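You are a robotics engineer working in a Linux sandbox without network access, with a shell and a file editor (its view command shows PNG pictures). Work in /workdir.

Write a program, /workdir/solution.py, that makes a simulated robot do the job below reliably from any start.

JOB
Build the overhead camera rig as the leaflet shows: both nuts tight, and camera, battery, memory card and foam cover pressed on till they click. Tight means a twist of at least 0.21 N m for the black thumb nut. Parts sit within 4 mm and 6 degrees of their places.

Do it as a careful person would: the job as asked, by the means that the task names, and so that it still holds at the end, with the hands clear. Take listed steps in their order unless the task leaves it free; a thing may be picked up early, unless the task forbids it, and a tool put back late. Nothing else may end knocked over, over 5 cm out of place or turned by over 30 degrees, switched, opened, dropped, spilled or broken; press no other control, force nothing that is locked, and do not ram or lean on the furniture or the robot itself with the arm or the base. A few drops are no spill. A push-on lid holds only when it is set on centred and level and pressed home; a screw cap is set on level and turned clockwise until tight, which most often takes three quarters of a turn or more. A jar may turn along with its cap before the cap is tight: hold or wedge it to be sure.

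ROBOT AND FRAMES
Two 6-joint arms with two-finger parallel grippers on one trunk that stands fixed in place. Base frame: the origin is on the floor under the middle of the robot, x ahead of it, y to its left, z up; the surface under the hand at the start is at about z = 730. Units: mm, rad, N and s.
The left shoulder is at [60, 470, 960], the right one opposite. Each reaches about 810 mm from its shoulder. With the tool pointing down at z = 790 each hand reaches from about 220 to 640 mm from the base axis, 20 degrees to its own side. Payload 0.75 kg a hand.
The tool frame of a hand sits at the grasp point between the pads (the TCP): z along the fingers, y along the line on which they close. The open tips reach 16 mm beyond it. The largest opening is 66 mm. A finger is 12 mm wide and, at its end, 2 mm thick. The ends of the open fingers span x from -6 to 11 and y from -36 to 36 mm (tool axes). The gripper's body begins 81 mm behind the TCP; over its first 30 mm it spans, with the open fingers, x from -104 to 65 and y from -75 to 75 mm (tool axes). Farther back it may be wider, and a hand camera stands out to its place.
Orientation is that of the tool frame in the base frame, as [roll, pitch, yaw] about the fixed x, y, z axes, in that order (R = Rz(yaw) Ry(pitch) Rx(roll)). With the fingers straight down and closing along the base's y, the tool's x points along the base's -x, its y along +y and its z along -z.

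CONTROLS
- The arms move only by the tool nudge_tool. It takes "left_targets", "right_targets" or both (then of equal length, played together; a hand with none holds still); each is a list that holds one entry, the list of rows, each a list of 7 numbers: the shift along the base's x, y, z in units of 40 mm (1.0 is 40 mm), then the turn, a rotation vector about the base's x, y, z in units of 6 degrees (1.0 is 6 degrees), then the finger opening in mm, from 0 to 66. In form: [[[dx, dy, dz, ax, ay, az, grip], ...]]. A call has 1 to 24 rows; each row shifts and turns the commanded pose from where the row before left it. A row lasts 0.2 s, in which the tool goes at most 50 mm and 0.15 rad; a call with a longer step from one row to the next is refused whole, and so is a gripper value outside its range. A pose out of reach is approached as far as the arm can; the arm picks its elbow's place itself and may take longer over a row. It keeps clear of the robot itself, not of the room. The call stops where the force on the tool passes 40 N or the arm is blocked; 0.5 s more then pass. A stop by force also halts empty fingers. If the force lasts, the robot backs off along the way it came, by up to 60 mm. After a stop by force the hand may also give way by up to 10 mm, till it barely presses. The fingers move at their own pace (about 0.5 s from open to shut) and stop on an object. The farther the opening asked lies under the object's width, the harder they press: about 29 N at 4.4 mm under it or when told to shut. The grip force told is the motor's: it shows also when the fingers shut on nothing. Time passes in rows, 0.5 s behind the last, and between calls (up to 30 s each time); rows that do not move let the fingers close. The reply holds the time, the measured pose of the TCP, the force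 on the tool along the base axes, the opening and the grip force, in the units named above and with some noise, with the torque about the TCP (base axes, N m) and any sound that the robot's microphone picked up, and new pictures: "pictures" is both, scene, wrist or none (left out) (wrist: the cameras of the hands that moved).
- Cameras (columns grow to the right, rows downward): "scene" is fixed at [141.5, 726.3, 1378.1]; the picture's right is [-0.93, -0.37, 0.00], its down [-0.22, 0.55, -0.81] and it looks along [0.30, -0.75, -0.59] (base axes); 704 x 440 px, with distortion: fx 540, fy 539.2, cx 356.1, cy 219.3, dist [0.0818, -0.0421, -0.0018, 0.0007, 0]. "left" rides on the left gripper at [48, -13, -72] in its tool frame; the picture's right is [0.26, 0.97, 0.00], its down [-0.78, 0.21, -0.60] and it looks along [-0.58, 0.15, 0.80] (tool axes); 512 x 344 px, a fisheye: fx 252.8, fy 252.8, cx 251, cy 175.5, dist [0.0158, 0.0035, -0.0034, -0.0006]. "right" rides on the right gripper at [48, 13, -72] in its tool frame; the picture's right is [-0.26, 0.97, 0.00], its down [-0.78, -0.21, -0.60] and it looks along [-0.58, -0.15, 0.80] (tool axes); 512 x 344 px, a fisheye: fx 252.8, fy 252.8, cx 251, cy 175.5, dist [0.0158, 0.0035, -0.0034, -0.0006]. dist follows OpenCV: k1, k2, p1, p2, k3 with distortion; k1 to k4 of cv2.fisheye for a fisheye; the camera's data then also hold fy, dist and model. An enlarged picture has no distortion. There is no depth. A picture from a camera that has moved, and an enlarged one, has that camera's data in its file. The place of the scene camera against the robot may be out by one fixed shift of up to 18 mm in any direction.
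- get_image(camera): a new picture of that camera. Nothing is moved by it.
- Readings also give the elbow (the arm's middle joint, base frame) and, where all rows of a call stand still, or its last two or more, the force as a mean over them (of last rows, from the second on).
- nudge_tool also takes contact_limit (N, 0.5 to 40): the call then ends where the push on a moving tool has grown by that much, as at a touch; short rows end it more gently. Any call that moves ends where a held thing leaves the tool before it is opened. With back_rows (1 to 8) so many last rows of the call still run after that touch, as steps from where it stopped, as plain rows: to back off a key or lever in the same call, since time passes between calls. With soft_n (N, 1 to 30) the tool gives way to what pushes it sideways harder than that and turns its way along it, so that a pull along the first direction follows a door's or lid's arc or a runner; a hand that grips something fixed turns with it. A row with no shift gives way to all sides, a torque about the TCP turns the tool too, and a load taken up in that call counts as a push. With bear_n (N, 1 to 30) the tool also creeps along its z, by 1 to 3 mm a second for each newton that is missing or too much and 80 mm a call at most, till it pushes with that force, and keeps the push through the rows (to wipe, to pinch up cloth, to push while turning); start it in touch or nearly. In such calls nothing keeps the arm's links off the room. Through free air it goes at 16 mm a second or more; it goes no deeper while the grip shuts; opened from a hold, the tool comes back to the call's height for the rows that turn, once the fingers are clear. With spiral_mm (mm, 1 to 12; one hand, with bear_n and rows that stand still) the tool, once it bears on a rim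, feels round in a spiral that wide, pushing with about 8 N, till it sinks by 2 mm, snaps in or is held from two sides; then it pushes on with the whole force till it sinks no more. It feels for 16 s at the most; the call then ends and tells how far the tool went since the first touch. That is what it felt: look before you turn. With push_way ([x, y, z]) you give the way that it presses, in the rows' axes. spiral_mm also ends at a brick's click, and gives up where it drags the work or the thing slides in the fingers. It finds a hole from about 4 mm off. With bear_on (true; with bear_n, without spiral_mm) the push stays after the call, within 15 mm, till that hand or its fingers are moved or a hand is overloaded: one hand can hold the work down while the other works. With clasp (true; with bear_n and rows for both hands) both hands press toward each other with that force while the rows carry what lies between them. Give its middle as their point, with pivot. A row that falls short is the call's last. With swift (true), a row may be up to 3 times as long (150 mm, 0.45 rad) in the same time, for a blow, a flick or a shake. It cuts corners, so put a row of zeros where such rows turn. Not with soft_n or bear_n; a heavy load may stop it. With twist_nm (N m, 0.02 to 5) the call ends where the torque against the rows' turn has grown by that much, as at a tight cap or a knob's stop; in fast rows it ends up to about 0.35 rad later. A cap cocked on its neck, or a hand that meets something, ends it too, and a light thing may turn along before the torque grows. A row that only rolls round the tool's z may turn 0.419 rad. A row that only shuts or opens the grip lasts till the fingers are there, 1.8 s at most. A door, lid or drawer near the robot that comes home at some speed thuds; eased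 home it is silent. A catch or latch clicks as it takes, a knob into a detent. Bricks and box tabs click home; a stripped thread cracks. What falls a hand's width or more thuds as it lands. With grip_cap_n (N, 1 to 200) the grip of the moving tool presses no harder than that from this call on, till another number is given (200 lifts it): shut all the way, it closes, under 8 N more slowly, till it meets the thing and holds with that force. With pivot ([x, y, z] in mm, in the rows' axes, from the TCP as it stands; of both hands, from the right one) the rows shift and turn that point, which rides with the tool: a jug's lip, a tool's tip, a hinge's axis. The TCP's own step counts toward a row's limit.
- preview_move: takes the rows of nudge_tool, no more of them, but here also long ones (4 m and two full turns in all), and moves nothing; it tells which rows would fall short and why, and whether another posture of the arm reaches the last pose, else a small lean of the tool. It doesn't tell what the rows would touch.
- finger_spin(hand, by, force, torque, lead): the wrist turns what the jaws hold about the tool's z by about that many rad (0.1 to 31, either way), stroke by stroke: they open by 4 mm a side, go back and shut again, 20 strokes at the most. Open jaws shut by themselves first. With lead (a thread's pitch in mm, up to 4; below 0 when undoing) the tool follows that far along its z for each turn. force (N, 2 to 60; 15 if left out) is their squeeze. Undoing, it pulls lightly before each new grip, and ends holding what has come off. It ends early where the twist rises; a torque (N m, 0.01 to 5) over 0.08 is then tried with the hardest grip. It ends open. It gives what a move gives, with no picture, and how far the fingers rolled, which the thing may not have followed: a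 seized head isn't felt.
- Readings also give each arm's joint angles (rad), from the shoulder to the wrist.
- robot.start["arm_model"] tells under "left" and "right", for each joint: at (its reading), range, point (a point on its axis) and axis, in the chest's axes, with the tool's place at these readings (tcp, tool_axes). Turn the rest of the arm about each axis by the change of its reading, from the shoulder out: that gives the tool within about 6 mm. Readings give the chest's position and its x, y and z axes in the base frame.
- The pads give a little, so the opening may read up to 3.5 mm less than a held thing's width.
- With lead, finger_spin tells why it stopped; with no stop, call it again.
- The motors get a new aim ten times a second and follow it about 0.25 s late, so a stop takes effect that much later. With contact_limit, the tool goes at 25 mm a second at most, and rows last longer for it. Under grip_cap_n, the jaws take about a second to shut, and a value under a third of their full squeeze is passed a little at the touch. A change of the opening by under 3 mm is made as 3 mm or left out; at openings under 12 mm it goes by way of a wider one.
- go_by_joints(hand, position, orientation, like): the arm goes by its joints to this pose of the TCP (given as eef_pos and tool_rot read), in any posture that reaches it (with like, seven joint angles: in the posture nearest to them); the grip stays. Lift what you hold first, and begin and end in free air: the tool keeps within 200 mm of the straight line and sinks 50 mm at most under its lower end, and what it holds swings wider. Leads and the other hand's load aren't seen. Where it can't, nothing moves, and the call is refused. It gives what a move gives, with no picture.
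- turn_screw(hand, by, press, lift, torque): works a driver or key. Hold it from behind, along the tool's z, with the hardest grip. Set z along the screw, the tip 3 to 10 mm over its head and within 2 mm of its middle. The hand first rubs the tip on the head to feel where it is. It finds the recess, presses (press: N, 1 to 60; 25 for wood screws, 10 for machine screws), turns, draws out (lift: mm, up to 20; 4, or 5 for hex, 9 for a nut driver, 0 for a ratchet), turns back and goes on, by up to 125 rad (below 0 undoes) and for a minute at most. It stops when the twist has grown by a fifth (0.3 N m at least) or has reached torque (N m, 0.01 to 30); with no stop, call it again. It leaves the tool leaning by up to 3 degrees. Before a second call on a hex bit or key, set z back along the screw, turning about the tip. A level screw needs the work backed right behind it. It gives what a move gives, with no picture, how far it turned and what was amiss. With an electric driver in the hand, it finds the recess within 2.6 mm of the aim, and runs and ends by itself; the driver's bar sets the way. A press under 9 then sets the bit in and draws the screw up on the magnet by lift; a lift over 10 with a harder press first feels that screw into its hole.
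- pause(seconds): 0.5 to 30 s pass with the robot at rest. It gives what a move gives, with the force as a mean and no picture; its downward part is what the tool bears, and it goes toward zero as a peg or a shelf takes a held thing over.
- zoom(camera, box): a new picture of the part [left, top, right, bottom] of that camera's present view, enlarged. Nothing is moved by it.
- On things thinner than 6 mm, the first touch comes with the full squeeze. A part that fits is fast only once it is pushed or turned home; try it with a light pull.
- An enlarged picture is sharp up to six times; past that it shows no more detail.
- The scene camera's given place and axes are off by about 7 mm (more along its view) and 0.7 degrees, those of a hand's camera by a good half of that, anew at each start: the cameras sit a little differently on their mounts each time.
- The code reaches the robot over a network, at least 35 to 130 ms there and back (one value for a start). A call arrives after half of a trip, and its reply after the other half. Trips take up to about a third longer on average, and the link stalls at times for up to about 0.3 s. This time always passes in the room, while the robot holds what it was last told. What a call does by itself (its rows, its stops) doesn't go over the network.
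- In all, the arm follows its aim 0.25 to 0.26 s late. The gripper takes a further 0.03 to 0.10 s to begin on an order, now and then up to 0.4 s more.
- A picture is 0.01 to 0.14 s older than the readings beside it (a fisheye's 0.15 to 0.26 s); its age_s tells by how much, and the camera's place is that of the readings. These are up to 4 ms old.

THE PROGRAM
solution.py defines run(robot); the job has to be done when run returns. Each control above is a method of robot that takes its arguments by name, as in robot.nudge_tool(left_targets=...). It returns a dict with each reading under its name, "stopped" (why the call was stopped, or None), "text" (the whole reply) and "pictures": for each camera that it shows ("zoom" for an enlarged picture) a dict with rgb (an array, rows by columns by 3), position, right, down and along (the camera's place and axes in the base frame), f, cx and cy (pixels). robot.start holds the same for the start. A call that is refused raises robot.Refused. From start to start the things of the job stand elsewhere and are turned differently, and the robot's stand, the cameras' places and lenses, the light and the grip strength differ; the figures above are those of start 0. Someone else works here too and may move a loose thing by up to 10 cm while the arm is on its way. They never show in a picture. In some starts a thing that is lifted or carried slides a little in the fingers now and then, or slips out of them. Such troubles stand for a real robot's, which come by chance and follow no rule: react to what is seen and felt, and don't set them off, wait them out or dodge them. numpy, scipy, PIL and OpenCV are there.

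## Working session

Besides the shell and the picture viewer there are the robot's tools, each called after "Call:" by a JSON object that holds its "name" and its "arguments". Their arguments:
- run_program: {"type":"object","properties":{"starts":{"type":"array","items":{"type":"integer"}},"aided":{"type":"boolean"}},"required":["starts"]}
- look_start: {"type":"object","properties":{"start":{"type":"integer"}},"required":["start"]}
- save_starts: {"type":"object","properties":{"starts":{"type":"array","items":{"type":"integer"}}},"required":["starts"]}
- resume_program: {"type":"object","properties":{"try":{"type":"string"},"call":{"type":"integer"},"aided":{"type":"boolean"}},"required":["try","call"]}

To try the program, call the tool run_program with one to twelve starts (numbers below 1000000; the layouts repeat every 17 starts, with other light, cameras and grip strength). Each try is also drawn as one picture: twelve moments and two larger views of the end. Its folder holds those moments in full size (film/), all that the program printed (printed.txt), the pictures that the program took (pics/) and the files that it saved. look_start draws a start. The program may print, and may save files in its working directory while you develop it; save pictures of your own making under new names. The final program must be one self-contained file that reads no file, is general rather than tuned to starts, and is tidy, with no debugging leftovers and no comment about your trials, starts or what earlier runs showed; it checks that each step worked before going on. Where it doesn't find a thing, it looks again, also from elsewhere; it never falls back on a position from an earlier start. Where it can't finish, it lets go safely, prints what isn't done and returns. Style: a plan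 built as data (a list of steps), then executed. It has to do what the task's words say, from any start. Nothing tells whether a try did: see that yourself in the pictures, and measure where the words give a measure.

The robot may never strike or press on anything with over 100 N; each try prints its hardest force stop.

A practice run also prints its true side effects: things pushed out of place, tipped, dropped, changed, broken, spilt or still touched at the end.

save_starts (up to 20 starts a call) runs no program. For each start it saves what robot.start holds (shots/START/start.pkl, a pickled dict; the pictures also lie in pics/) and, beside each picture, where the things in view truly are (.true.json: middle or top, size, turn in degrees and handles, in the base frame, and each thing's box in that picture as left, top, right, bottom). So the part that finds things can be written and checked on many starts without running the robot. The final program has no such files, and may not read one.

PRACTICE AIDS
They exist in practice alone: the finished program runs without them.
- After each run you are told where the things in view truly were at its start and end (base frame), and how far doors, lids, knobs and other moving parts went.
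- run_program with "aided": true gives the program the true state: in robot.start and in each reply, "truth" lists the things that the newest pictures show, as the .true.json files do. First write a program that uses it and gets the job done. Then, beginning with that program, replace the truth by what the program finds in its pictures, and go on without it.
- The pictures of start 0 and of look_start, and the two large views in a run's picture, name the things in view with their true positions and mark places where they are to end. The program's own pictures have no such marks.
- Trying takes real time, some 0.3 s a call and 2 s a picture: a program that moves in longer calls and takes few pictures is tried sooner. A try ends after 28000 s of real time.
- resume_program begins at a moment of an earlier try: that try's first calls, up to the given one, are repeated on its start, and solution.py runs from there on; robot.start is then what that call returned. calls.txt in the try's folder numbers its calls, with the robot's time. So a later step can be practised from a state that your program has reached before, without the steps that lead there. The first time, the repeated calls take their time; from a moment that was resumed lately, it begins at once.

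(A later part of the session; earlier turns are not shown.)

Call:
{"name": "run_program", "arguments": {"starts": [141,142,143,144,145,146,147,148,149,150,151,152]}}

```text
start 141: the program ran to its end; ended at 1328 s after 968 calls; force stops 0; side effects: none; picture: runs/049_start141/film.png
truly, at the start (base frame, mm): rig foot middle [518.0, -70.0, 769.0], turned -90.0 degrees; rig post middle [588.0, 260.0, 854.0], turned -90.0 degrees; spacer sleeve middle [297.0, -56.0, 760.0], turned -105.0 degrees; light panel middle [492.0, 175.0, 767.0], turned -180.0 degrees; diffuser middle [363.0, 281.0, 778.0], turned -90.0 degrees; rig post middle [588.0, 180.0, 854.0], turned -90.0 degrees; spacer sleeve middle [300.0, 180.0, 760.0], turned 47.0 degrees; light panel middle [492.0, 265.0, 767.0], turned -180.0 degrees; diffuser middle [363.0, 231.0, 778.0], turned -90.0 degrees; camera bridge middle [368.0, -70.0, 769.0], turned -90.0 degrees; camera lens middle [482.0, -305.0, 773.0], turned -90.0 degrees; microphone middle [588.0, -310.0, 784.0], turned -90.0 degrees; black thumb nut middle [298.0, -337.0, 750.0], turned -113.0 degrees; black thumb nut middle [289.0, -188.0, 750.0], turned -103.0 degrees; film camera middle [457.0, -458.0, 763.0], turned 171.0 degrees; camera battery middle [588.0, -410.0, 771.0], turned -90.0 degrees
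truly, at the end (base frame, mm): rig foot middle [518.0, -70.0, 769.0], turned -90.0 degrees; rig post middle [518.0, 80.0, 859.0], turned -90.0 degrees; spacer sleeve middle [518.0, -220.0, 815.0], turned 89.0 degrees; light panel middle [518.0, -204.0, 858.0], turned 89.0 degrees; diffuser middle [518.0, 39.0, 869.0], turned -90.0 degrees; rig post middle [518.0, -220.0, 859.0], turned 179.0 degrees; spacer sleeve middle [518.0, 80.0, 815.0], turned 179.0 degrees; light panel middle [518.0, 64.0, 858.0], turned -90.0 degrees; diffuser middle [519.0, -178.0, 869.0], turned 89.0 degrees; camera bridge middle [517.0, -70.0, 955.0], turned -90.0 degrees; camera lens middle [510.0, -71.0, 935.0], turned -91.0 degrees; microphone middle [517.0, -166.0, 988.0], turned -134.0 degrees; black thumb nut middle [517.0, -220.0, 958.0], turned 30.0 degrees; black thumb nut middle [517.0, 80.0, 958.0], turned -61.0 degrees; film camera middle [516.0, -71.0, 981.0], turned -91.0 degrees; camera battery middle [516.0, -99.0, 1001.0], turned -91.0 degrees
trouble: the fingers do not get round the nut
trouble: the nut has moved in the fingers
trouble: the nut has slipped out

start 142: the program ran to its end; ended at 2152 s after 1752 calls; force stops 0; side effects: none; picture: runs/049_start142/film.png
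truly, at the start (base frame, mm): rig foot middle [518.0, -20.0, 769.0], turned -90.0 degrees; rig post middle [588.0, 310.0, 854.0], turned -90.0 degrees; spacer sleeve middle [318.0, 392.0, 754.0], turned -133.0 degrees; light panel middle [502.0, 205.0, 767.0], turned -173.0 degrees; diffuser middle [363.0, 331.0, 778.0], turned -90.0 degrees; rig post middle [588.0, 230.0, 854.0], turned -90.0 degrees; spacer sleeve middle [294.0, -23.0, 760.0], turned -150.0 degrees; light panel middle [423.0, 404.0, 761.0], turned -90.0 degrees; diffuser middle [363.0, 281.0, 778.0], turned -90.0 degrees; camera bridge middle [368.0, -20.0, 769.0], turned -90.0 degrees; camera lens middle [491.0, -255.0, 773.0], turned -94.0 degrees; microphone middle [588.0, -260.0, 784.0], turned -90.0 degrees; black thumb nut middle [289.0, -271.0, 750.0], turned -12.0 degrees; black thumb nut middle [399.0, -258.0, 750.0], turned 170.0 degrees; film camera middle [473.0, -355.0, 763.0], turned 0.0 degrees; camera battery middle [588.0, -360.0, 771.0], turned -90.0 degrees
truly, at the end (base frame, mm): rig foot middle [492.0, -36.0, 769.0], turned -93.0 degrees; rig post middle [499.0, 114.0, 859.0], turned -94.0 degrees; spacer sleeve middle [499.0, 114.0, 815.0], turned 86.0 degrees; light panel middle [498.0, 99.0, 858.0], turned -94.0 degrees; diffuser middle [496.0, 73.0, 869.0], turned -94.0 degrees; rig post middle [484.0, -185.0, 859.0], turned 86.0 degrees; spacer sleeve middle [484.0, -185.0, 815.0], turned -94.0 degrees; light panel middle [485.0, -170.0, 858.0], turned 86.0 degrees; diffuser middle [487.0, -144.0, 869.0], turned 86.0 degrees; camera bridge middle [492.0, -36.0, 955.0], turned -93.0 degrees; camera lens middle [485.0, -36.0, 935.0], turned -92.0 degrees; microphone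 middle [487.0, -131.0, 988.0], turned -125.0 degrees; black thumb nut middle [484.0, -185.0, 958.0], turned 162.0 degrees; black thumb nut middle [499.0, 114.0, 958.0], turned 149.0 degrees; film camera middle [491.0, -36.0, 981.0], turned -92.0 degrees; camera battery middle [490.0, -64.0, 1001.0], turned -91.0 degrees
trouble: stopped in row 12 (left hand): the held thing left the tool; the commanded pose is now the measured one
trouble: no way is seen to bring the right light panel to its place
trouble: stopped in row 10 (right hand): the held thing left the tool; the commanded pose is now the measured one
trouble: the lens is not as it was thought to be
trouble: the camera does not go in
trouble: the camera lies otherwise than it seemed to
trouble: the camera does not go in
trouble: stopped in row 5 (left hand): the arm was blocked; the commanded pose is now the measured one
trouble: the camera does not go in
trouble: the camera does not go in
trouble: stopped in row 7 (left hand): the arm was blocked; the commanded pose is now the measured one
trouble: the camera does not go in
trouble: the memory card has moved in the fingers

start 143: the program ran to its end; ended at 1243 s after 870 calls; force stops 0; side effects: none; picture: runs/049_start143/film.png
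truly, at the start (base frame, mm): rig foot middle [518.0, -70.0, 769.0], turned -90.0 degrees; rig post middle [588.0, 260.0, 854.0], turned -90.0 degrees; spacer sleeve middle [298.0, -37.0, 760.0], turned -108.0 degrees; light panel middle [452.0, 192.0, 767.0], turned -102.0 degrees; diffuser middle [363.0, 281.0, 778.0], turned -90.0 degrees; rig post middle [588.0, 180.0, 854.0], turned -90.0 degrees; spacer sleeve middle [291.0, 56.0, 760.0], turned -171.0 degrees; light panel middle [472.0, 270.0, 767.0], turned -180.0 degrees; diffuser middle [363.0, 231.0, 778.0], turned -90.0 degrees; camera bridge middle [368.0, -70.0, 769.0], turned -90.0 degrees; camera lens middle [482.0, -305.0, 773.0], turned -90.0 degrees; microphone middle [588.0, -310.0, 784.0], turned -90.0 degrees; black thumb nut middle [288.0, -252.0, 750.0], turned 155.0 degrees; black thumb nut middle [353.0, -446.0, 750.0], turned -5.0 degrees; film camera middle [465.0, -461.0, 763.0], turned -55.0 degrees; camera battery middle [588.0, -410.0, 771.0], turned -90.0 degrees
truly, at the end (base frame, mm): rig foot middle [518.0, -70.0, 769.0], turned -90.0 degrees; rig post middle [518.0, 80.0, 859.0], turned -91.0 degrees; spacer sleeve middle [518.0, -220.0, 815.0], turned -90.0 degrees; light panel middle [519.0, -204.0, 858.0], turned 89.0 degrees; diffuser middle [517.0, 38.0, 869.0], turned -91.0 degrees; rig post middle [518.0, -220.0, 859.0], turned 179.0 degrees; spacer sleeve middle [518.0, 80.0, 815.0], turned 179.0 degrees; light panel middle [518.0, 64.0, 858.0], turned -91.0 degrees; diffuser middle [518.0, -178.0, 869.0], turned 89.0 degrees; camera bridge middle [518.0, -71.0, 955.0], turned -90.0 degrees; camera lens middle [512.0, -72.0, 935.0], turned -90.0 degrees; microphone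 middle [518.0, -166.0, 988.0], turned -134.0 degrees; black thumb nut middle [518.0, 80.0, 958.0], turned -89.0 degrees; black thumb nut middle [518.0, -220.0, 958.0], turned 128.0 degrees; film camera middle [518.0, -72.0, 981.0], turned -91.0 degrees; camera battery middle [517.0, -100.0, 1001.0], turned -90.0 degrees

start 144: the program ran to its end; ended at 1327 s after 947 calls; force stops 0; side effects: none; picture: runs/049_start144/film.png
truly, at the start (base frame, mm): rig foot middle [568.0, -20.0, 769.0], turned -90.0 degrees; rig post middle [638.0, 310.0, 854.0], turned -90.0 degrees; spacer sleeve middle [412.0, 212.0, 760.0], turned 26.0 degrees; light panel middle [542.0, 225.0, 767.0], turned -180.0 degrees; diffuser middle [413.0, 331.0, 778.0], turned -90.0 degrees; rig post middle [638.0, 230.0, 854.0], turned -90.0 degrees; spacer sleeve middle [343.0, 27.0, 760.0], turned 100.0 degrees; light panel middle [542.0, 315.0, 767.0], turned -180.0 degrees; diffuser middle [413.0, 281.0, 778.0], turned -90.0 degrees; camera bridge middle [418.0, -20.0, 769.0], turned -90.0 degrees; camera lens middle [532.0, -255.0, 773.0], turned -90.0 degrees; microphone middle [638.0, -260.0, 784.0], turned -90.0 degrees; black thumb nut middle [502.0, -427.0, 738.0], turned 18.0 degrees; black thumb nut middle [385.0, -284.0, 750.0], turned -139.0 degrees; film camera middle [523.0, -355.0, 763.0], turned 0.0 degrees; camera battery middle [638.0, -360.0, 771.0], turned -90.0 degrees
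truly, at the end (base frame, mm): rig foot middle [534.0, -27.0, 769.0], turned -91.0 degrees; rig post middle [535.0, 123.0, 859.0], turned -92.0 degrees; spacer sleeve middle [536.0, 123.0, 815.0], turned -91.0 degrees; light panel middle [532.0, -162.0, 858.0], turned 88.0 degrees; diffuser middle [534.0, 82.0, 869.0], turned -92.0 degrees; rig post middle [531.0, -177.0, 859.0], turned 178.0 degrees; spacer sleeve middle [532.0, -177.0, 815.0], turned -1.0 degrees; light panel middle [535.0, 107.0, 858.0], turned -92.0 degrees; diffuser middle [532.0, -136.0, 869.0], turned 88.0 degrees; camera bridge middle [533.0, -28.0, 955.0], turned -91.0 degrees; camera lens middle [526.0, -29.0, 935.0], turned -91.0 degrees; microphone middle [532.0, -123.0, 988.0], turned -119.0 degrees; black thumb nut middle [531.0, -177.0, 958.0], turned -46.0 degrees; black thumb nut middle [535.0, 123.0, 958.0], turned 142.0 degrees; film camera middle [532.0, -29.0, 981.0], turned -90.0 degrees; camera battery middle [532.0, -57.0, 1001.0], turned -90.0 degrees
trouble: the light panel has moved in the fingers
trouble: the light panel is not where it was

start 145: the program ran to its end; ended at 1284 s after 921 calls; force stops 0; side effects: none; picture: runs/049_start145/film.png
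truly, at the start (base frame, mm): rig foot middle [568.0, -20.0, 769.0], turned -90.0 degrees; rig post middle [638.0, 310.0, 854.0], turned -90.0 degrees; spacer sleeve middle [347.0, 330.0, 760.0], turned -163.0 degrees; light panel middle [542.0, 225.0, 767.0], turned -180.0 degrees; diffuser middle [413.0, 331.0, 778.0], turned -90.0 degrees; rig post middle [638.0, 230.0, 854.0], turned -90.0 degrees; spacer sleeve middle [349.0, 227.0, 760.0], turned 72.0 degrees; light panel middle [503.0, 324.0, 767.0], turned 90.0 degrees; diffuser middle [413.0, 281.0, 778.0], turned -90.0 degrees; camera bridge middle [418.0, -20.0, 769.0], turned -90.0 degrees; camera lens middle [532.0, -255.0, 773.0], turned -90.0 degrees; microphone middle [638.0, -260.0, 784.0], turned -90.0 degrees; black thumb nut middle [444.0, -330.0, 750.0], turned -3.0 degrees; black thumb nut middle [340.0, -182.0, 750.0], turned 140.0 degrees; film camera middle [546.0, -392.0, 763.0], turned -73.0 degrees; camera battery middle [638.0, -360.0, 771.0], turned -90.0 degrees
truly, at the end (base frame, mm): rig foot middle [538.0, -32.0, 769.0], turned -91.0 degrees; rig post middle [541.0, 118.0, 859.0], turned -91.0 degrees; spacer sleeve middle [542.0, 118.0, 815.0], turned -91.0 degrees; light panel middle [534.0, -166.0, 858.0], turned 88.0 degrees; diffuser middle [541.0, 76.0, 869.0], turned -91.0 degrees; rig post middle [534.0, -182.0, 859.0], turned 88.0 degrees; spacer sleeve middle [534.0, -182.0, 815.0], turned 88.0 degrees; light panel middle [541.0, 102.0, 858.0], turned -91.0 degrees; diffuser middle [535.0, -140.0, 869.0], turned 88.0 degrees; camera bridge middle [537.0, -33.0, 955.0], turned -91.0 degrees; camera lens middle [531.0, -33.0, 935.0], turned -92.0 degrees; microphone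 middle [534.0, -128.0, 988.0], turned -105.0 degrees; black thumb nut middle [533.0, -182.0, 958.0], turned -170.0 degrees; black thumb nut middle [541.0, 118.0, 958.0], turned -164.0 degrees; film camera middle [536.0, -33.0, 981.0], turned -91.0 degrees; camera battery middle [535.0, -61.0, 1001.0], turned -91.0 degrees
trouble: the fingers do not get round the right nut

start 146: the program ran to its end; ended at 1427 s after 986 calls; force stops 0; side effects: none; picture: runs/049_start146/film.png
truly, at the start (base frame, mm): rig foot middle [559.0, -21.0, 769.0], turned -91.0 degrees; rig post middle [634.0, 308.0, 854.0], turned -91.0 degrees; spacer sleeve middle [378.0, 183.0, 760.0], turned -28.0 degrees; light panel middle [537.0, 225.0, 767.0], turned 179.0 degrees; diffuser middle [409.0, 332.0, 778.0], turned -91.0 degrees; rig post middle [633.0, 228.0, 854.0], turned -91.0 degrees; spacer sleeve middle [336.0, 369.0, 760.0], turned -40.0 degrees; light panel middle [538.0, 315.0, 767.0], turned 179.0 degrees; diffuser middle [409.0, 282.0, 778.0], turned -91.0 degrees; camera bridge middle [409.0, -18.0, 769.0], turned -91.0 degrees; camera lens middle [509.0, -241.0, 773.0], turned 73.0 degrees; microphone middle [625.0, -262.0, 784.0], turned -91.0 degrees; black thumb nut middle [404.0, -242.0, 750.0], turned 139.0 degrees; black thumb nut middle [449.0, -432.0, 738.0], turned 42.0 degrees; film camera middle [509.0, -355.0, 763.0], turned -1.0 degrees; camera battery middle [624.0, -362.0, 771.0], turned -91.0 degrees
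truly, at the end (base frame, mm): rig foot middle [524.0, -29.0, 769.0], turned -92.0 degrees; rig post middle [529.0, 121.0, 859.0], turned -92.0 degrees; spacer sleeve middle [518.0, -179.0, 815.0], turned -3.0 degrees; light panel middle [519.0, -163.0, 858.0], turned 87.0 degrees; diffuser middle [527.0, 80.0, 869.0], turned -92.0 degrees; rig post middle [518.0, -179.0, 859.0], turned 87.0 degrees; spacer sleeve middle [529.0, 121.0, 815.0], turned 88.0 degrees; light panel middle [528.0, 105.0, 858.0], turned -92.0 degrees; diffuser middle [520.0, -137.0, 869.0], turned 87.0 degrees; camera bridge middle [525.0, -28.0, 955.0], turned -92.0 degrees; camera lens middle [518.0, -29.0, 935.0], turned -92.0 degrees; microphone middle [521.0, -124.0, 988.0], turned -107.0 degrees; black thumb nut middle [529.0, 121.0, 958.0], turned 72.0 degrees; black thumb nut middle [519.0, -179.0, 958.0], turned -60.0 degrees; film camera middle [524.0, -29.0, 981.0], turned -90.0 degrees; camera battery middle [524.0, -57.0, 1001.0], turned -90.0 degrees

start 147: the program ran to its end; ended at 1333 s after 918 calls; force stops 0; side effects: none; picture: runs/049_start147/film.png
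truly, at the start (base frame, mm): rig foot middle [568.0, -12.0, 769.0], turned -90.0 degrees; rig post middle [636.0, 319.0, 854.0], turned -90.0 degrees; spacer sleeve middle [398.0, 225.0, 760.0], turned 119.0 degrees; light panel middle [541.0, 233.0, 767.0], turned -180.0 degrees; diffuser middle [411.0, 338.0, 778.0], turned -90.0 degrees; rig post middle [637.0, 239.0, 854.0], turned -90.0 degrees; spacer sleeve middle [347.0, -1.0, 760.0], turned -119.0 degrees; light panel middle [511.0, 396.0, 763.0], turned 154.0 degrees; diffuser middle [411.0, 288.0, 778.0], turned -90.0 degrees; camera bridge middle [418.0, -12.0, 769.0], turned -90.0 degrees; camera lens middle [501.0, -258.0, 773.0], turned -12.0 degrees; microphone middle [639.0, -251.0, 784.0], turned -90.0 degrees; black thumb nut middle [342.0, -160.0, 750.0], turned -172.0 degrees; black thumb nut middle [370.0, -275.0, 750.0], turned 27.0 degrees; film camera middle [444.0, -423.0, 760.0], turned 91.0 degrees; camera battery middle [639.0, -351.0, 771.0], turned -90.0 degrees
truly, at the end (base frame, mm): rig foot middle [537.0, -26.0, 769.0], turned -91.0 degrees; rig post middle [539.0, 124.0, 859.0], turned -91.0 degrees; spacer sleeve middle [540.0, 124.0, 815.0], turned -1.0 degrees; light panel middle [535.0, -160.0, 858.0], turned 88.0 degrees; diffuser middle [539.0, 82.0, 869.0], turned -91.0 degrees; rig post middle [535.0, -176.0, 859.0], turned 88.0 degrees; spacer sleeve middle [535.0, -176.0, 815.0], turned 88.0 degrees; light panel middle [539.0, 108.0, 858.0], turned -91.0 degrees; diffuser middle [536.0, -134.0, 869.0], turned 88.0 degrees; camera bridge middle [538.0, -26.0, 955.0], turned -91.0 degrees; camera lens middle [531.0, -27.0, 935.0], turned -91.0 degrees; microphone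 middle [536.0, -121.0, 988.0], turned -120.0 degrees; black thumb nut middle [539.0, 124.0, 958.0], turned 167.0 degrees; black thumb nut middle [535.0, -176.0, 958.0], turned -161.0 degrees; film camera middle [537.0, -27.0, 981.0], turned -91.0 degrees; camera battery middle [536.0, -55.0, 1001.0], turned -90.0 degrees
trouble: stopped in row 6 (left hand): the held thing left the tool; the commanded pose is now the measured one
trouble: stopped in row 7 (right hand): the held thing left the tool; the commanded pose is now the measured one

start 148: the program ran to its end; ended at 1567 s after 1108 calls; force stops 0; side effects: none; picture: runs/049_start148/film.png
truly, at the start (base frame, mm): rig foot middle [568.0, -20.0, 769.0], turned -90.0 degrees; rig post middle [638.0, 310.0, 854.0], turned -90.0 degrees; spacer sleeve middle [334.0, 63.0, 760.0], turned -18.0 degrees; light panel middle [542.0, 225.0, 767.0], turned 180.0 degrees; diffuser middle [413.0, 331.0, 778.0], turned -90.0 degrees; rig post middle [638.0, 230.0, 854.0], turned -90.0 degrees; spacer sleeve middle [338.0, 280.0, 760.0], turned -110.0 degrees; light panel middle [542.0, 315.0, 767.0], turned 180.0 degrees; diffuser middle [413.0, 281.0, 778.0], turned -90.0 degrees; camera bridge middle [418.0, -20.0, 769.0], turned -90.0 degrees; camera lens middle [379.0, -339.0, 773.0], turned 171.0 degrees; microphone middle [638.0, -260.0, 784.0], turned -90.0 degrees; black thumb nut middle [372.0, -428.0, 738.0], turned 139.0 degrees; black thumb nut middle [504.0, -265.0, 750.0], turned -135.0 degrees; film camera middle [523.0, -355.0, 763.0], turned 0.0 degrees; camera battery middle [638.0, -360.0, 771.0], turned -90.0 degrees
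truly, at the end (base frame, mm): rig foot middle [533.0, -27.0, 769.0], turned -91.0 degrees; rig post middle [536.0, 123.0, 859.0], turned -92.0 degrees; spacer sleeve middle [531.0, -178.0, 815.0], turned -2.0 degrees; light panel middle [531.0, -162.0, 858.0], turned 88.0 degrees; diffuser middle [534.0, 81.0, 869.0], turned -92.0 degrees; rig post middle [531.0, -177.0, 859.0], turned 178.0 degrees; spacer sleeve middle [536.0, 123.0, 815.0], turned 88.0 degrees; light panel middle [535.0, 107.0, 858.0], turned -92.0 degrees; diffuser middle [532.0, -136.0, 869.0], turned 88.0 degrees; camera bridge middle [532.0, -28.0, 955.0], turned -91.0 degrees; camera lens middle [525.0, -28.0, 935.0], turned -91.0 degrees; microphone middle [531.0, -123.0, 988.0], turned -104.0 degrees; black thumb nut middle [531.0, -177.0, 958.0], turned -143.0 degrees; black thumb nut middle [536.0, 123.0, 958.0], turned -139.0 degrees; film camera middle [531.0, -28.0, 981.0], turned -91.0 degrees; camera battery middle [531.0, -56.0, 1001.0], turned -91.0 degrees
trouble: the post is not where it was
trouble: the light panel has slipped out
trouble: stopped in row 12 (right hand): the held thing left the tool; the commanded pose is now the measured one
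trouble: the foam cover has slipped out
trouble: no way is seen to bring the foam cover to its place
trouble: no way is seen to bring the foam cover to its place
trouble: no way is seen to bring the foam cover to its place
trouble: no way is seen to bring the foam cover to its place
trouble: no way is seen to bring the foam cover to its place
trouble: no way is seen to bring the foam cover to its place
trouble: no way is seen to bring the foam cover to its place
trouble: no way is seen to bring the foam cover to its place
trouble: no way is seen to bring the foam cover to its place
trouble: no way is seen to bring the foam cover to its place
trouble: no way is seen to bring the foam cover to its place
^^^^^^^^^^^^^^^^^^^^^^^^^^^^^^^^^^^^^^^^^^^^^^^^^^^^^^^^^^^^^^^^^^^^
  File "solution.py", line 2510, in carry_out
    raise Lost('the trouble does not end')
<run_path>.Lost: the trouble does not end

start 149: the program ran to its end; ended at 1906 s after 1199 calls; force stops 0; side effects: none; picture: runs/049_start149/film.png
truly, at the start (base frame, mm): rig foot middle [564.0, -63.0, 769.0], turned -97.0 degrees; rig post middle [577.0, 261.0, 854.0], turned -89.0 degrees; spacer sleeve middle [285.0, 305.0, 760.0], turned 99.0 degrees; light panel middle [482.0, 174.0, 767.0], turned -179.0 degrees; diffuser middle [351.0, 278.0, 778.0], turned -89.0 degrees; rig post middle [578.0, 181.0, 854.0], turned -89.0 degrees; spacer sleeve middle [328.0, 155.0, 760.0], turned -89.0 degrees; light panel middle [481.0, 264.0, 767.0], turned -179.0 degrees; diffuser middle [352.0, 228.0, 778.0], turned -89.0 degrees; camera bridge middle [361.0, -72.0, 769.0], turned -89.0 degrees; camera lens middle [509.0, -326.0, 773.0], turned 9.0 degrees; microphone middle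 [584.0, -309.0, 784.0], turned -89.0 degrees; black thumb nut middle [413.0, -292.0, 750.0], turned -175.0 degrees; black thumb nut middle [325.0, -343.0, 750.0], turned -26.0 degrees; film camera middle [496.0, -479.0, 760.0], turned -61.0 degrees; camera battery middle [585.0, -409.0, 771.0], turned -89.0 degrees
truly, at the end (base frame, mm): rig foot middle [527.0, -62.0, 769.0], turned -97.0 degrees; rig post middle [546.0, 87.0, 859.0], turned -98.0 degrees; spacer sleeve middle [546.0, 87.0, 815.0], turned 172.0 degrees; light panel middle [511.0, -195.0, 858.0], turned 81.0 degrees; diffuser middle [539.0, 46.0, 869.0], turned -98.0 degrees; rig post middle [509.0, -211.0, 859.0], turned 171.0 degrees; spacer sleeve middle [509.0, -211.0, 815.0], turned 82.0 degrees; light panel middle [543.0, 72.0, 858.0], turned -98.0 degrees; diffuser middle [515.0, -170.0, 869.0], turned 81.0 degrees; camera bridge middle [527.0, -62.0, 955.0], turned -97.0 degrees; camera lens middle [520.0, -61.0, 935.0], turned -98.0 degrees; microphone middle [1018.0, -192.0, 739.0], turned 23.0 degrees; black thumb nut middle [545.0, 87.0, 958.0], turned 150.0 degrees; black thumb nut middle [509.0, -211.0, 958.0], turned 94.0 degrees; film camera middle [526.0, -62.0, 981.0], turned -97.0 degrees; camera battery middle [523.0, -90.0, 1001.0], turned -96.0 degrees
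trouble: the sleeve has moved in the fingers
trouble: the nut is not where it was
trouble: the lens is not as it was thought to be
trouble: stopped in row 4 (right hand): the held thing left the tool; the commanded pose is now the measured one
trouble: the microphone is nowhere to be seen
trouble: the microphone is nowhere to be seen
trouble: the microphone is nowhere to be seen
trouble: the microphone is nowhere to be seen
trouble: the microphone is nowhere to be seen
trouble: the microphone is nowhere to be seen
trouble: the microphone is nowhere to be seen
trouble: the microphone is nowhere to be seen
trouble: the microphone is nowhere to be seen
trouble: the microphone is nowhere to be seen
trouble: the microphone is nowhere to be seen
^^^^^^^^^^^^^^^^^^^^^^^^^^^^^^^^^^^^^^^^^^^^^^^^^^^^^^^^^^^^^^^^^^^^
  File "solution.py", line 2510, in carry_out
    raise Lost('the trouble does not end')
<run_path>.Lost: the trouble does not end

start 150: the program ran to its end; ended at 1356 s after 903 calls; force stops 0; side effects: none; picture: runs/049_start150/film.png
truly, at the start (base frame, mm): rig foot middle [568.0, -20.0, 769.0], turned -90.0 degrees; rig post middle [638.0, 310.0, 854.0], turned -90.0 degrees; spacer sleeve middle [336.0, 31.0, 760.0], turned -25.0 degrees; light panel middle [510.0, 220.0, 767.0], turned -119.0 degrees; diffuser middle [413.0, 331.0, 778.0], turned -90.0 degrees; rig post middle [638.0, 230.0, 854.0], turned -90.0 degrees; spacer sleeve middle [403.0, 222.0, 760.0], turned -40.0 degrees; light panel middle [500.0, 397.0, 762.0], turned -111.0 degrees; diffuser middle [413.0, 281.0, 778.0], turned -90.0 degrees; camera bridge middle [418.0, -20.0, 769.0], turned -90.0 degrees; camera lens middle [523.0, -284.0, 773.0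], turned 91.0 degrees; microphone middle [638.0, -260.0, 784.0], turned -90.0 degrees; black thumb nut middle [355.0, -389.0, 750.0], turned 101.0 degrees; black thumb nut middle [342.0, -175.0, 750.0], turned 158.0 degrees; film camera middle [505.0, -404.0, 763.0], turned -119.0 degrees; camera battery middle [638.0, -360.0, 771.0], turned -90.0 degrees
truly, at the end (base frame, mm): rig foot middle [533.0, -27.0, 769.0], turned -91.0 degrees; rig post middle [535.0, 123.0, 859.0], turned -92.0 degrees; spacer sleeve middle [531.0, -177.0, 815.0], turned -91.0 degrees; light panel middle [531.0, -162.0, 858.0], turned 88.0 degrees; diffuser middle [533.0, 81.0, 869.0], turned -92.0 degrees; rig post middle [531.0, -177.0, 859.0], turned 178.0 degrees; spacer sleeve middle [535.0, 123.0, 815.0], turned 178.0 degrees; light panel middle [534.0, 107.0, 858.0], turned -92.0 degrees; diffuser middle [532.0, -136.0, 869.0], turned 88.0 degrees; camera bridge middle [532.0, -27.0, 955.0], turned -90.0 degrees; camera lens middle [525.0, -28.0, 935.0], turned -91.0 degrees; microphone middle [531.0, -122.0, 988.0], turned -108.0 degrees; black thumb nut middle [531.0, -177.0, 958.0], turned -130.0 degrees; black thumb nut middle [535.0, 123.0, 958.0], turned 120.0 degrees; film camera middle [531.0, -28.0, 981.0], turned -91.0 degrees; camera battery middle [531.0, -56.0, 1001.0], turned -90.0 degrees

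start 151: the program ran to its end; ended at 1341 s after 957 calls; force stops 0; side effects: none; picture: runs/049_start151/film.png
truly, at the start (base frame, mm): rig foot middle [576.0, -67.0, 769.0], turned -95.0 degrees; rig post middle [590.0, 275.0, 854.0], turned -90.0 degrees; spacer sleeve middle [297.0, -28.0, 760.0], turned -108.0 degrees; light panel middle [473.0, 208.0, 767.0], turned 102.0 degrees; diffuser middle [365.0, 297.0, 778.0], turned -90.0 degrees; rig post middle [589.0, 195.0, 854.0], turned -90.0 degrees; spacer sleeve middle [290.0, 86.0, 760.0], turned 15.0 degrees; light panel middle [455.0, 326.0, 767.0], turned 180.0 degrees; diffuser middle [365.0, 247.0, 778.0], turned -90.0 degrees; camera bridge middle [368.0, -54.0, 769.0], turned -90.0 degrees; camera lens middle [402.0, -321.0, 773.0], turned 180.0 degrees; microphone middle [587.0, -295.0, 784.0], turned -90.0 degrees; black thumb nut middle [295.0, -262.0, 750.0], turned 117.0 degrees; black thumb nut middle [297.0, -324.0, 750.0], turned -12.0 degrees; film camera middle [484.0, -427.0, 763.0], turned -54.0 degrees; camera battery middle [586.0, -395.0, 771.0], turned -90.0 degrees
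truly, at the end (base frame, mm): rig foot middle [540.0, -66.0, 769.0], turned -95.0 degrees; rig post middle [554.0, 83.0, 859.0], turned -95.0 degrees; spacer sleeve middle [526.0, -215.0, 815.0], turned 174.0 degrees; light panel middle [528.0, -199.0, 858.0], turned 84.0 degrees; diffuser middle [550.0, 42.0, 869.0], turned -95.0 degrees; rig post middle [526.0, -215.0, 859.0], turned 84.0 degrees; spacer sleeve middle [554.0, 83.0, 815.0], turned 174.0 degrees; light panel middle [552.0, 68.0, 858.0], turned -95.0 degrees; diffuser middle [530.0, -173.0, 869.0], turned 84.0 degrees; camera bridge middle [539.0, -65.0, 955.0], turned -95.0 degrees; camera lens middle [533.0, -66.0, 935.0], turned -95.0 degrees; microphone middle [530.0, -160.0, 988.0], turned -126.0 degrees; black thumb nut middle [553.0, 83.0, 958.0], turned -145.0 degrees; black thumb nut middle [525.0, -214.0, 958.0], turned 103.0 degrees; film camera middle [538.0, -66.0, 981.0], turned -95.0 degrees; camera battery middle [536.0, -94.0, 1001.0], turned -95.0 degrees
trouble: the lens is not as it was thought to be

start 152: the program ran to its end; ended at 1578 s after 975 calls; force stops 0; side effects: none; picture: runs/049_start152/film.png
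truly, at the start (base frame, mm): rig foot middle [564.0, -24.0, 769.0], turned -89.0 degrees; rig post middle [628.0, 307.0, 854.0], turned -89.0 degrees; spacer sleeve middle [326.0, 320.0, 760.0], turned -164.0 degrees; light panel middle [534.0, 220.0, 767.0], turned -179.0 degrees; diffuser middle [403.0, 324.0, 778.0], turned -89.0 degrees; rig post middle [630.0, 227.0, 854.0], turned -89.0 degrees; spacer sleeve middle [336.0, 137.0, 760.0], turned 157.0 degrees; light panel middle [501.0, 377.0, 765.0], turned 143.0 degrees; diffuser middle [404.0, 274.0, 778.0], turned -89.0 degrees; camera bridge middle [414.0, -27.0, 769.0], turned -89.0 degrees; camera lens middle [533.0, -260.0, 773.0], turned -89.0 degrees; microphone middle [639.0, -263.0, 784.0], turned -89.0 degrees; black thumb nut middle [367.0, -457.0, 738.0], turned 13.0 degrees; black thumb nut middle [341.0, -191.0, 750.0], turned -115.0 degrees; film camera middle [526.0, -360.0, 763.0], turned 1.0 degrees; camera battery middle [641.0, -363.0, 771.0], turned -89.0 degrees
truly, at the end (base frame, mm): rig foot middle [529.0, -32.0, 769.0], turned -90.0 degrees; rig post middle [529.0, 118.0, 859.0], turned -90.0 degrees; spacer sleeve middle [528.0, 118.0, 815.0], turned -90.0 degrees; light panel middle [529.0, -166.0, 858.0], turned 90.0 degrees; diffuser middle [529.0, 77.0, 869.0], turned -90.0 degrees; rig post middle [530.0, -182.0, 859.0], turned -180.0 degrees; spacer sleeve middle [529.0, -182.0, 815.0], turned 90.0 degrees; light panel middle [528.0, 102.0, 858.0], turned -90.0 degrees; diffuser middle [530.0, -141.0, 869.0], turned 90.0 degrees; camera bridge middle [529.0, -31.0, 955.0], turned -90.0 degrees; camera lens middle [522.0, -31.0, 935.0], turned -91.0 degrees; microphone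 middle [529.0, -127.0, 988.0], turned -104.0 degrees; black thumb nut middle [530.0, -182.0, 958.0], turned -149.0 degrees; black thumb nut middle [529.0, 118.0, 958.0], turned -45.0 degrees; film camera middle [528.0, -31.0, 981.0], turned -90.0 degrees; camera battery middle [528.0, -59.0, 1001.0], turned -90.0 degrees
```

```bash
cd /workdir && grep -n "STEP\|PRINT\|judge\|pick\|REPLY" runs/049_start148/log.txt | awk -F: '{ $1=""; print }' | awk '$1>1240' | cut -c1-190 | head -50; tail -3 runs/049_start148/belief.txt; grep foam runs/049_start148/belief.txt
```

```text
 1269.1 #857 STEP 16 camera cpu 121
 1269.1 #857   pick camera at [ 518.7 -360.3  742. ]  right tilt -8 at [ 0.  -3.6 31.6] w56 cost 0.1
 1292.7 #873   pick camera at [ 447.5 -277.2  742.1]  right tilt 45 at [-0.  -5.4 30.7] w56 cost 0.2
 1336.1 #908   REPLY None ['heard  snap']
 1340.2 #913 STEP 17 memory card cpu 128
 1340.2 #913   pick memory card at [ 634.4 -316.5  748.1]  right tilt 68 at [ 0.  0. 38.] w4 cost 1.2
 1389.8 #952   REPLY None ['heard  snap']
 1393.5 #957 STEP 18 battery cpu 131
 1393.5 #957   pick battery at [ 633.8 -366.5  750.4]  right tilt 68 at [ 0.  0. 41.] w18 cost 0.9
 1435.3 #994   REPLY None ['heard  snap']
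 1439.2 #999 STEP 19 microphone cpu 134
 1439.2 #999   pick microphone at [ 633.5 -266.2  746.4]  right tilt 30 at [ 0.  0. 60.] w18 cost 0.2
 1475.3 #1033 STEP 20 foam cover cpu 137
 1475.3 #1033   pick foam cover at [ 459.4 -443.2  745.9]  right tilt 30 at [ 0.  0. 18.] w33 cost 0.7
 1506.8 #1062   REPLY stopped in row 1 (right hand)  the held thing left the tool; the commanded pose is now the measured one ['heard  thud']
 1510.0 #1065 PRINT trouble  the foam cover has slipped out
 1523.4 #1074     judge foam cover wide 0.78/0.75 0.77/0.74 0.66/0.78L 0.63/0.79L [ 633. -118.  758.]
 1523.4 #1075     judge foam cover close 0.92/0.84 0.91/0.84 0.91/0.84 0.77/0.84L [ 632. -118.  758.]
 1528.3 #1078 PRINT trouble  no way is seen to bring the foam cover to its place
 1530.6 #1081 PRINT trouble  no way is seen to bring the foam cover to its place
 1532.7 #1084 PRINT trouble  no way is seen to bring the foam cover to its place
 1536.1 #1087 PRINT trouble  no way is seen to bring the foam cover to its place
 1540.3 #1090 PRINT trouble  no way is seen to bring the foam cover to its place
 1545.7 #1093 PRINT trouble  no way is seen to bring the foam cover to its place
 1551.1 #1096 PRINT trouble  no way is seen to bring the foam cover to its place
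 1553.3 #1099 PRINT trouble  no way is seen to bring the foam cover to its place
 1559.0 #1102 PRINT trouble  no way is seen to bring the foam cover to its place
 1564.6 #1105 PRINT trouble  no way is seen to bring the foam cover to its place
 1566.7 #1108 PRINT trouble  no way is seen to bring the foam cover to its place
microphone True [ 529.3 -127.5  988.3] -2.1 1.0
memory card True [ 533.4    2.9 1004.2] -4.1 0.2
battery True [ 530.8  -61.1 1000.6] -2.0 0.3
foam cover True [ 633.  -117.9  759.1] -89.9 90.2
```

View /workdir/runs/049_start148/film.png

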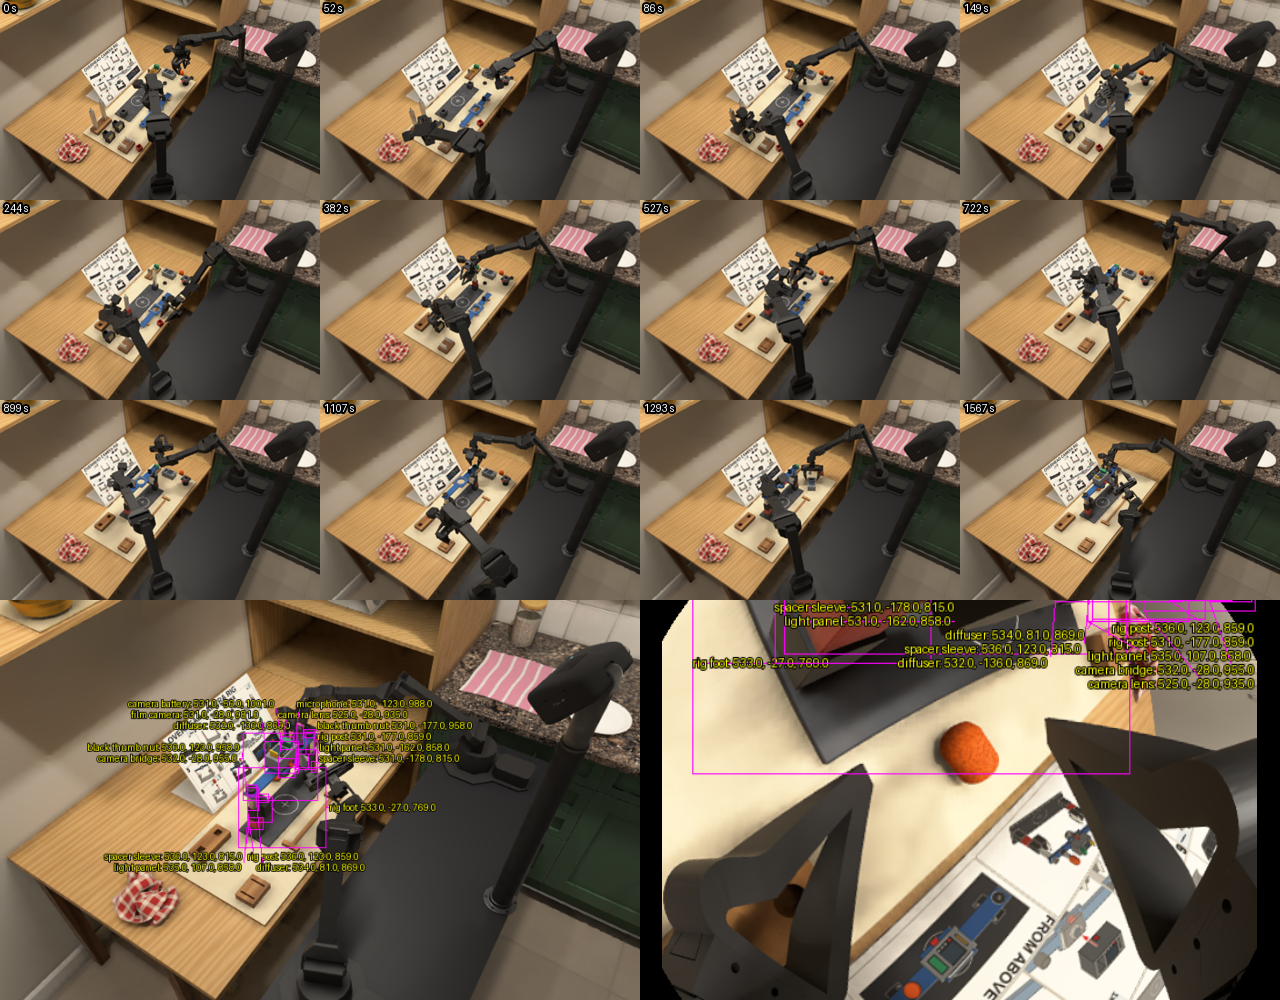

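```bash
cd /workdir && ls -l --time-style=full-iso runs/049_start1*/log.txt runs/049_start1*/state/00.pkl | awk '{print $7, $9}' | cut -c1-8,19- ; cat x/st.py; awk -v a=1475 -v b=1530 '$1>=a && $1<=b' runs/049_start148/log.txt | cut -c1-170
```

```text
15:51:07 runs/049_start141/log.txt
14:46:56 runs/049_start141/state/00.pkl
16:38:57 runs/049_start142/log.txt
14:46:08 runs/049_start142/state/00.pkl
15:46:55 runs/049_start143/log.txt
14:47:03 runs/049_start143/state/00.pkl
15:51:10 runs/049_start144/log.txt
14:45:10 runs/049_start144/state/00.pkl
15:49:01 runs/049_start145/log.txt
14:45:11 runs/049_start145/state/00.pkl
15:53:53 runs/049_start146/log.txt
14:47:02 runs/049_start146/state/00.pkl
15:49:13 runs/049_start147/log.txt
14:45:09 runs/049_start147/state/00.pkl
16:02:02 runs/049_start148/log.txt
14:45:07 runs/049_start148/state/00.pkl
16:07:36 runs/049_start149/log.txt
14:46:06 runs/049_start149/state/00.pkl
15:49:19 runs/049_start150/log.txt
14:46:07 runs/049_start150/state/00.pkl
15:50:46 runs/049_start151/log.txt
14:46:01 runs/049_start151/state/00.pkl
16:00:02 runs/049_start152/log.txt
14:47:01 runs/049_start152/state/00.pkl
"""state(run,k): a saved rig, offline; ideal harness"""
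exec(open('x/ideal.py').read().split("if __name__=='__main__':\n  for a in sys.argv[1:]:\n    w=ideal")[0])
def state(run,k,cls=None):
    class U(pickle.Unpickler):
        def persistent_load(s,p): return None if p=='link' else G[p]
        def find_class(s,m,n): return (lambda name:G[name]) if n=='eval' else super().find_class(m,n)
    d=run if '/' in str(run) else glob.glob('runs/%03d_*'%run)[0]
    w=U(open('%s/state/%02d.pkl'%(d,k),'rb')).load()[0]
    for t in w.things: t.shape=t.kind.shape
    for h in w.hands: h.__dict__.setdefault('blind',False); h.__dict__.setdefault('bearings',2); h.senses=np.array([-h.sign,1,1,-h.sign,1,-h.sign])
    w.__dict__.setdefault('setbacks',0); w.__class__=cls or Ideal; w.notes=[]; w.rows=0; w.bad=[]
    return w
def hs(H,n=7): return ' '.join('%s/%d/%.1f'%(','.join('%d'%round(x) for x in np.r_[h.grasp[1:3,3],np.degrees(np.arctan2(h.grasp[1,1],h.grasp[0,1]))]),tilt(h.grasp),h.cost) for h in sorted(H,key=lambda h:h.cost)[:n])+' (%d)'%len(H)
def why(w,st,n=7):
    seat=shift(z=st.short)@footing(w.bases(st))@st.place
    for t in [t for t in w.things if t.kind is st.kind and not t.built]:
        print(st.name,'at',t.T[:3,3],round(yaw_of(t.T)),'seat',seat[:3,3],'near',[(u.name,(u.centre-t.centre)[:2].round()) for u in w.things if u is not t and norm(u.centre-t.centre)<110])
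        for hand in w.hands:
            g=w.grasps(hand,t)
            print(' ',hand.side,'firsts',hs(w.placed(g,t,t.T,lift_for(t)),n))
            print(' ',hand.side,'lasts ',hs(w.placed(g,t,seat,st.depth+HOVER-st.short),n))
1475.3 #1031     glide r err [ 0.1  0.4  0.9  0.  -0.3  0.2] F [3.3 1.8 1.4]
1475.3 #1033    seen height 0.0 off [-0.5 -0.3  0.  -0.  -0.   0. ] bridge 0.80 (0.3,0.1); microphone 0.66 (0.3,0.3)
1475.3 #1033 STEP 20 foam cover cpu 137
1475.3 #1033   pick foam cover at [ 459.4 -443.2  745.9]: right tilt 30 at [ 0.  0. 18.] w33 cost 0.7
1480.3 #1034     drive r 15 err [0.8 1.  0.2]
1480.3 #1035     look r foam cover 0.46 (4.9,0.7)
1481.4 #1036     glide r err [-0.8  0.2 -0.1 -0.3  0.2 -0.1] F [-0.3 -0.1 -1.4]
1481.4 #1037     look r foam cover 0.45 (0.4,0.1)
1483.1 #1038     glide r err [-1.   0.2 -0.5 -0.2 -0.1 -0.1] F [-2.4 -0.4  2.3]
1484.7 #1039     shut 22.2 (w 33) force 12.9
1486.1 #1040     glide r err [0.7 0.7 0.3 0.3 0.1 0.1] F [ 1.6  0.2 -2.5]
1486.1 #1041     hold r open 22.2 0.44 0.47 moved [-0.1 -0.9  0. ] [-0.9  1.   0.4]
1486.1 #1041   insert right tilt 29 at [-1.3  1.6 17.9] w33 cost 0.2
1491.2 #1042     drive r 20 err [ 1.8 -3.1  3.4]
1493.4 #1043     drive l 6 err [ 0.4 -0.2 -3.2]
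1493.4 #1045     hold r open 22.4 0.50 0.52 0.49 0.47 moved [ 0.1 -4.9 -0. ] [-0.9  2.1 -0.9]
1493.4 #1046     look r foam cover 0.49 (1.0,0.5); microphone 0.85 (0.4,0.5); camera 0.83 (0.7,0.2); right nut 0.60 (0.6,0.1); battery 0.85 (0.7,0.2)
1493.4 #1047     look l foam cover 0.51 (0.3,0.3); microphone 0.72 (0.7,0.2); bridge 0.90 (0.3,0.1); camera 0.76 (0.1,0.1); right nut 0.73 (0.1,0.0); battery 0.80 (0.1,0.
1493.4 #1047    watch h 16.9 error [4.41 5.42]
1495.2 #1048     glide r err [ 2.1 -3.2  7.8  0.6 -0.9 -0.3] F [-3.4 -2.3  1.3]
1495.2 #1049     look r foam cover 0.49 (0.2,0.1); microphone 0.84 (0.8,0.3); bridge 0.84 (0.5,0.1); camera 0.85 (0.3,0.1); right nut 0.64 (0.3,0.0); battery 0.80 (0.2,0.
1495.2 #1050     look l microphone 0.74 (0.1,0.2); bridge 0.92 (0.0,0.0); camera 0.75 (0.0,0.0); right nut 0.74 (0.1,0.0); battery 0.81 (0.1,0.0)
1495.2 #1050    watch h 14.4 error [4.73 1.17]
1496.6 #1051     glide r err [ 2.5 -2.3  9.2  0.5 -1.  -0.6] F [-2.5 -2.8  5. ]
1496.6 #1052     look r foam cover 0.50 (0.1,0.1); microphone 0.86 (0.5,0.1); bridge 0.85 (0.1,0.0); camera 0.84 (0.2,0.0); right nut 0.68 (0.0,0.0); battery 0.80 (0.1,0.
1496.6 #1053     look l !foam cover 0.42 (0.7,0.0); microphone 0.72 (0.1,0.2); bridge 0.92 (0.1,0.0); camera 0.75 (0.0,0.0); right nut 0.76 (0.1,0.0); battery 0.88 (0.1,0
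1496.6 #1053    watch h 13.9 error [4.12 1.2 ]
1498.1 #1054     glide r err [ 2.7 -1.7  9.8  0.9 -1.1 -0.5] F [2.2 0.2 9.4]
1499.1 #1055     glide r err [ 2.6 -1.7  9.8  0.7 -1.3 -0.4] F [ 3.   0.8 13.5]
1500.1 #1056     glide r err [ 2.2 -1.2  9.   0.6 -1.2 -0.3] F [ 4.7  2.5 15.6]
1501.2 #1057     glide r err [ 0.9 -0.4  5.8  0.4 -0.9 -0.3] F [ 2.8  0.8 13.4]
1501.2 #1057    slide from 34.2 error [1.18 0.96]
1501.2 #1057    lowest -3.0
1502.0 #1058     lead1 z 1046.6 err [ 1.   0.3  2.8  0.1 -0.3 -0. ] F [-1.2 -1.4 10.5] M [ 0.02 -0.07 -0.03]
1502.7 #1059     lead1 z 1043.1 err [-0.5  0.1  6.   0.2 -0.3 -0. ] F [ 5.8  4.7 12.6] M [-0.06  0.12 -0.04]
1504.9 #1060     lead8 z 1049.0 err [-2.4  1.4 -9.4 -0.6  1.1  0.2] F [6.1 5.  4.6] M [ 0.03 -0.03 -0.05]
1505.7 #1061     lead1 z 1036.3 err [ -3.6   1.5 -10.4  -0.9   1.5   0.2] F [3.6 3.  2. ] M [-0.03  0.03  0.04]
1505.7 #1061    slid True to 10.2 error [4.22 1.72]
1506.8 #1062   REPLY stopped in row 1 (right hand): the held thing left the tool; the commanded pose is now the measured one ['heard: thud']
1507.5 #1063     go r q4 1.26 err [-2.5  0.5 -4.6] dq [ 0.    0.    0.   -0.    0.01  0.  ]
1508.5 #1064    pressed False to -7.0 error [8.57 4.49]
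1510.0 #1065     glide r err [ -4.    0.8 -11.3  -1.    1.6   0.1] F [-0.6 -2.  -1.2]
1510.0 #1065     hold r open 19.8  moved [0. 0. 0.] [0. 0. 0.]
1510.0 #1065 PRINT trouble: the foam cover has slipped out
1512.2 #1067     glide r err [-3.9 -0.2 -5.3 -0.5  1.1 -0. ] F [0.4 0.8 0.7]
1518.5 #1069     drive r 23 err [-3.7  1.7 -8.2]
1518.5 #1070   scan right missing ['foam cover']
1521.1 #1071     drive r 7 err [-2.8  2.1 -5.2]
1521.1 #1072   scan right missing ['foam cover']
1523.4 #1073     drive r 6 err [-0.2  1.4 -3.9]
1523.4 #1074     judge foam cover wide 0.78/0.75 0.77/0.74 0.66/0.78L 0.63/0.79L [ 633. -118.  758.]
1523.4 #1075     judge foam cover close 0.92/0.84 0.91/0.84 0.91/0.84 0.77/0.84L [ 632. -118.  758.]
1523.4 #1075   scan right missing []
1528.3 #1076     drive r 11 err [-1.5  1.7 -2.3]
1528.3 #1078     look r foam cover 0.88 (1.1,0.3)
1528.3 #1078 PRINT trouble: no way is seen to bring the foam cover to its place
```

```bash
cd /workdir && grep -n "STEP 19" runs/049_start149/log.txt; awk '/STEP 19/{f=1} f' runs/049_start149/log.txt | head -50 | cut -c1-170
```

```text
1023:1320.9 #906 STEP 19 microphone cpu 97
1320.9 #906 STEP 19 microphone cpu 97
1320.9 #906   pick microphone at [ 579.  -313.8  743.4]: right tilt 23 at [ 0.  0. 60.] w18 cost 0.2
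1327.3 #907     drive r 22 err [-0.2 -1.1  0.7]
1327.3 #908     look r microphone 0.80 (2.3,0.3)
1328.4 #909     glide r err [-1.5 -0.1  0.8 -0.1  0.2  0.2] F [-3.  -0.2  0.1]
1328.4 #910     look r microphone 0.79 (0.2,0.0)
1330.1 #911     glide r err [ 0.4 -0.9  0.9 -0.1  0.1  0.2] F [-3.2 -0.2  1.2]
1331.8 #912     shut 16.7 (w 18) force 30.2
1333.6 #913     glide r err [-0.4 -0.3 -3.9 -0.1  0.3 -0.2] F [ 0.8  0.2 -3.1]
1333.6 #914     hold r open 16.7 0.42 0.48 0.77 0.77 0.76 0.76 0.76 0.76 0.68 moved [-0.9 -0.6  0.4] [ 0.2  0.8 25.6]
1333.6 #914   insert right tilt 22 at [ 0.3  1.3 86.7] w18 cost 0.1
1336.4 #915   REPLY stopped in row 4 (right hand): the held thing left the tool; the commanded pose is now the measured one []
1337.2 #916     go r q4 1.08 err [0.2 0.  0.1] dq [-0.  0. -0.  0.  0. -0.]
1337.2 #916 PRINT trouble: stopped in row 4 (right hand): the held thing left the tool; the commanded pose is now the measured one
1339.5 #918     glide r err [ 0.2 -0.   0.2 -0.1 -0.1 -0. ] F [1.7 0.4 0.8]
1344.1 #919     drive r 18 err [ 0.8 -0.4  0.6]
1344.1 #920     judge microphone wide 0.44/0.58 0.44/0.58 0.39/0.71L 0.31/0.61L [ 460. -198.  760.]
1344.1 #920   scan right missing ['microphone']
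1347.0 #921     drive r 5 err [-0.1  0.   1.1]
1347.0 #922   scan right missing ['microphone']
1352.5 #923     drive r 17 err [0.5 0.2 1.5]
1352.5 #924     judge microphone wide 0.38/0.50 0.35/0.48 0.34/0.48 0.27/0.61L [230. 443. 742.]
1352.5 #924   scan right missing ['microphone']
1355.8 #925     drive r 7 err [ 1.  -0.2  3.6]
1355.8 #926   scan right missing ['microphone']
1361.2 #927     drive r 20 err [-1.5 -0.5 -0.8]
1361.2 #928   scan right missing ['microphone']
1365.1 #930     go l q4 -0.18 err [  2.3  -3.5 -10.2] dq [ 0.    0.02 -0.01 -0.    0.01  0.  ]
1367.5 #931     drive l 14 err [-0.1 -0.  -2. ]
1367.5 #932   scan left missing ['microphone']
1372.3 #933     drive r 13 err [0.6 0.8 1. ]
1372.3 #934   scan right missing ['microphone']
1374.9 #935     drive l 7 err [-1.2 -1.  -2.3]
1374.9 #936   scan left missing ['microphone']
1377.9 #937     drive l 6 err [-0.7  1.9 -5.6]
1377.9 #938     judge microphone wide 0.37/0.51 0.36/0.50 0.29/0.50 0.29/0.57L [742. 187. 737.]
1377.9 #938   scan left missing ['microphone']
1381.0 #939     drive l 5 err [ 0.2  0.9 -3.5]
1381.0 #940     judge microphone wide 0.33/0.46 0.33/0.51 0.33/0.50 0.31/0.43 [763. 187. 736.]
1381.0 #940   scan left missing ['microphone']
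1384.1 #941     drive l 7 err [-0.7 -0.5 -1.8]
1384.1 #942     judge microphone wide 0.40/0.50 0.38/0.48 0.37/0.46 0.33/0.45 [745. 187. 737.]
1384.1 #942   scan left missing ['microphone']
1387.7 #943     drive l 6 err [-0.1  0.2  0.4]
1387.7 #944   scan left missing ['microphone']
1387.7 #944 PRINT trouble: the microphone is nowhere to be seen
1395.8 #946     drive r 30 err [ 1.6 -0.2 -0.7]
1395.8 #947   scan right missing ['microphone']
1400.2 #948     drive r 15 err [-0.1  0.2 -1.5]
1400.2 #949   scan right missing ['microphone']
```

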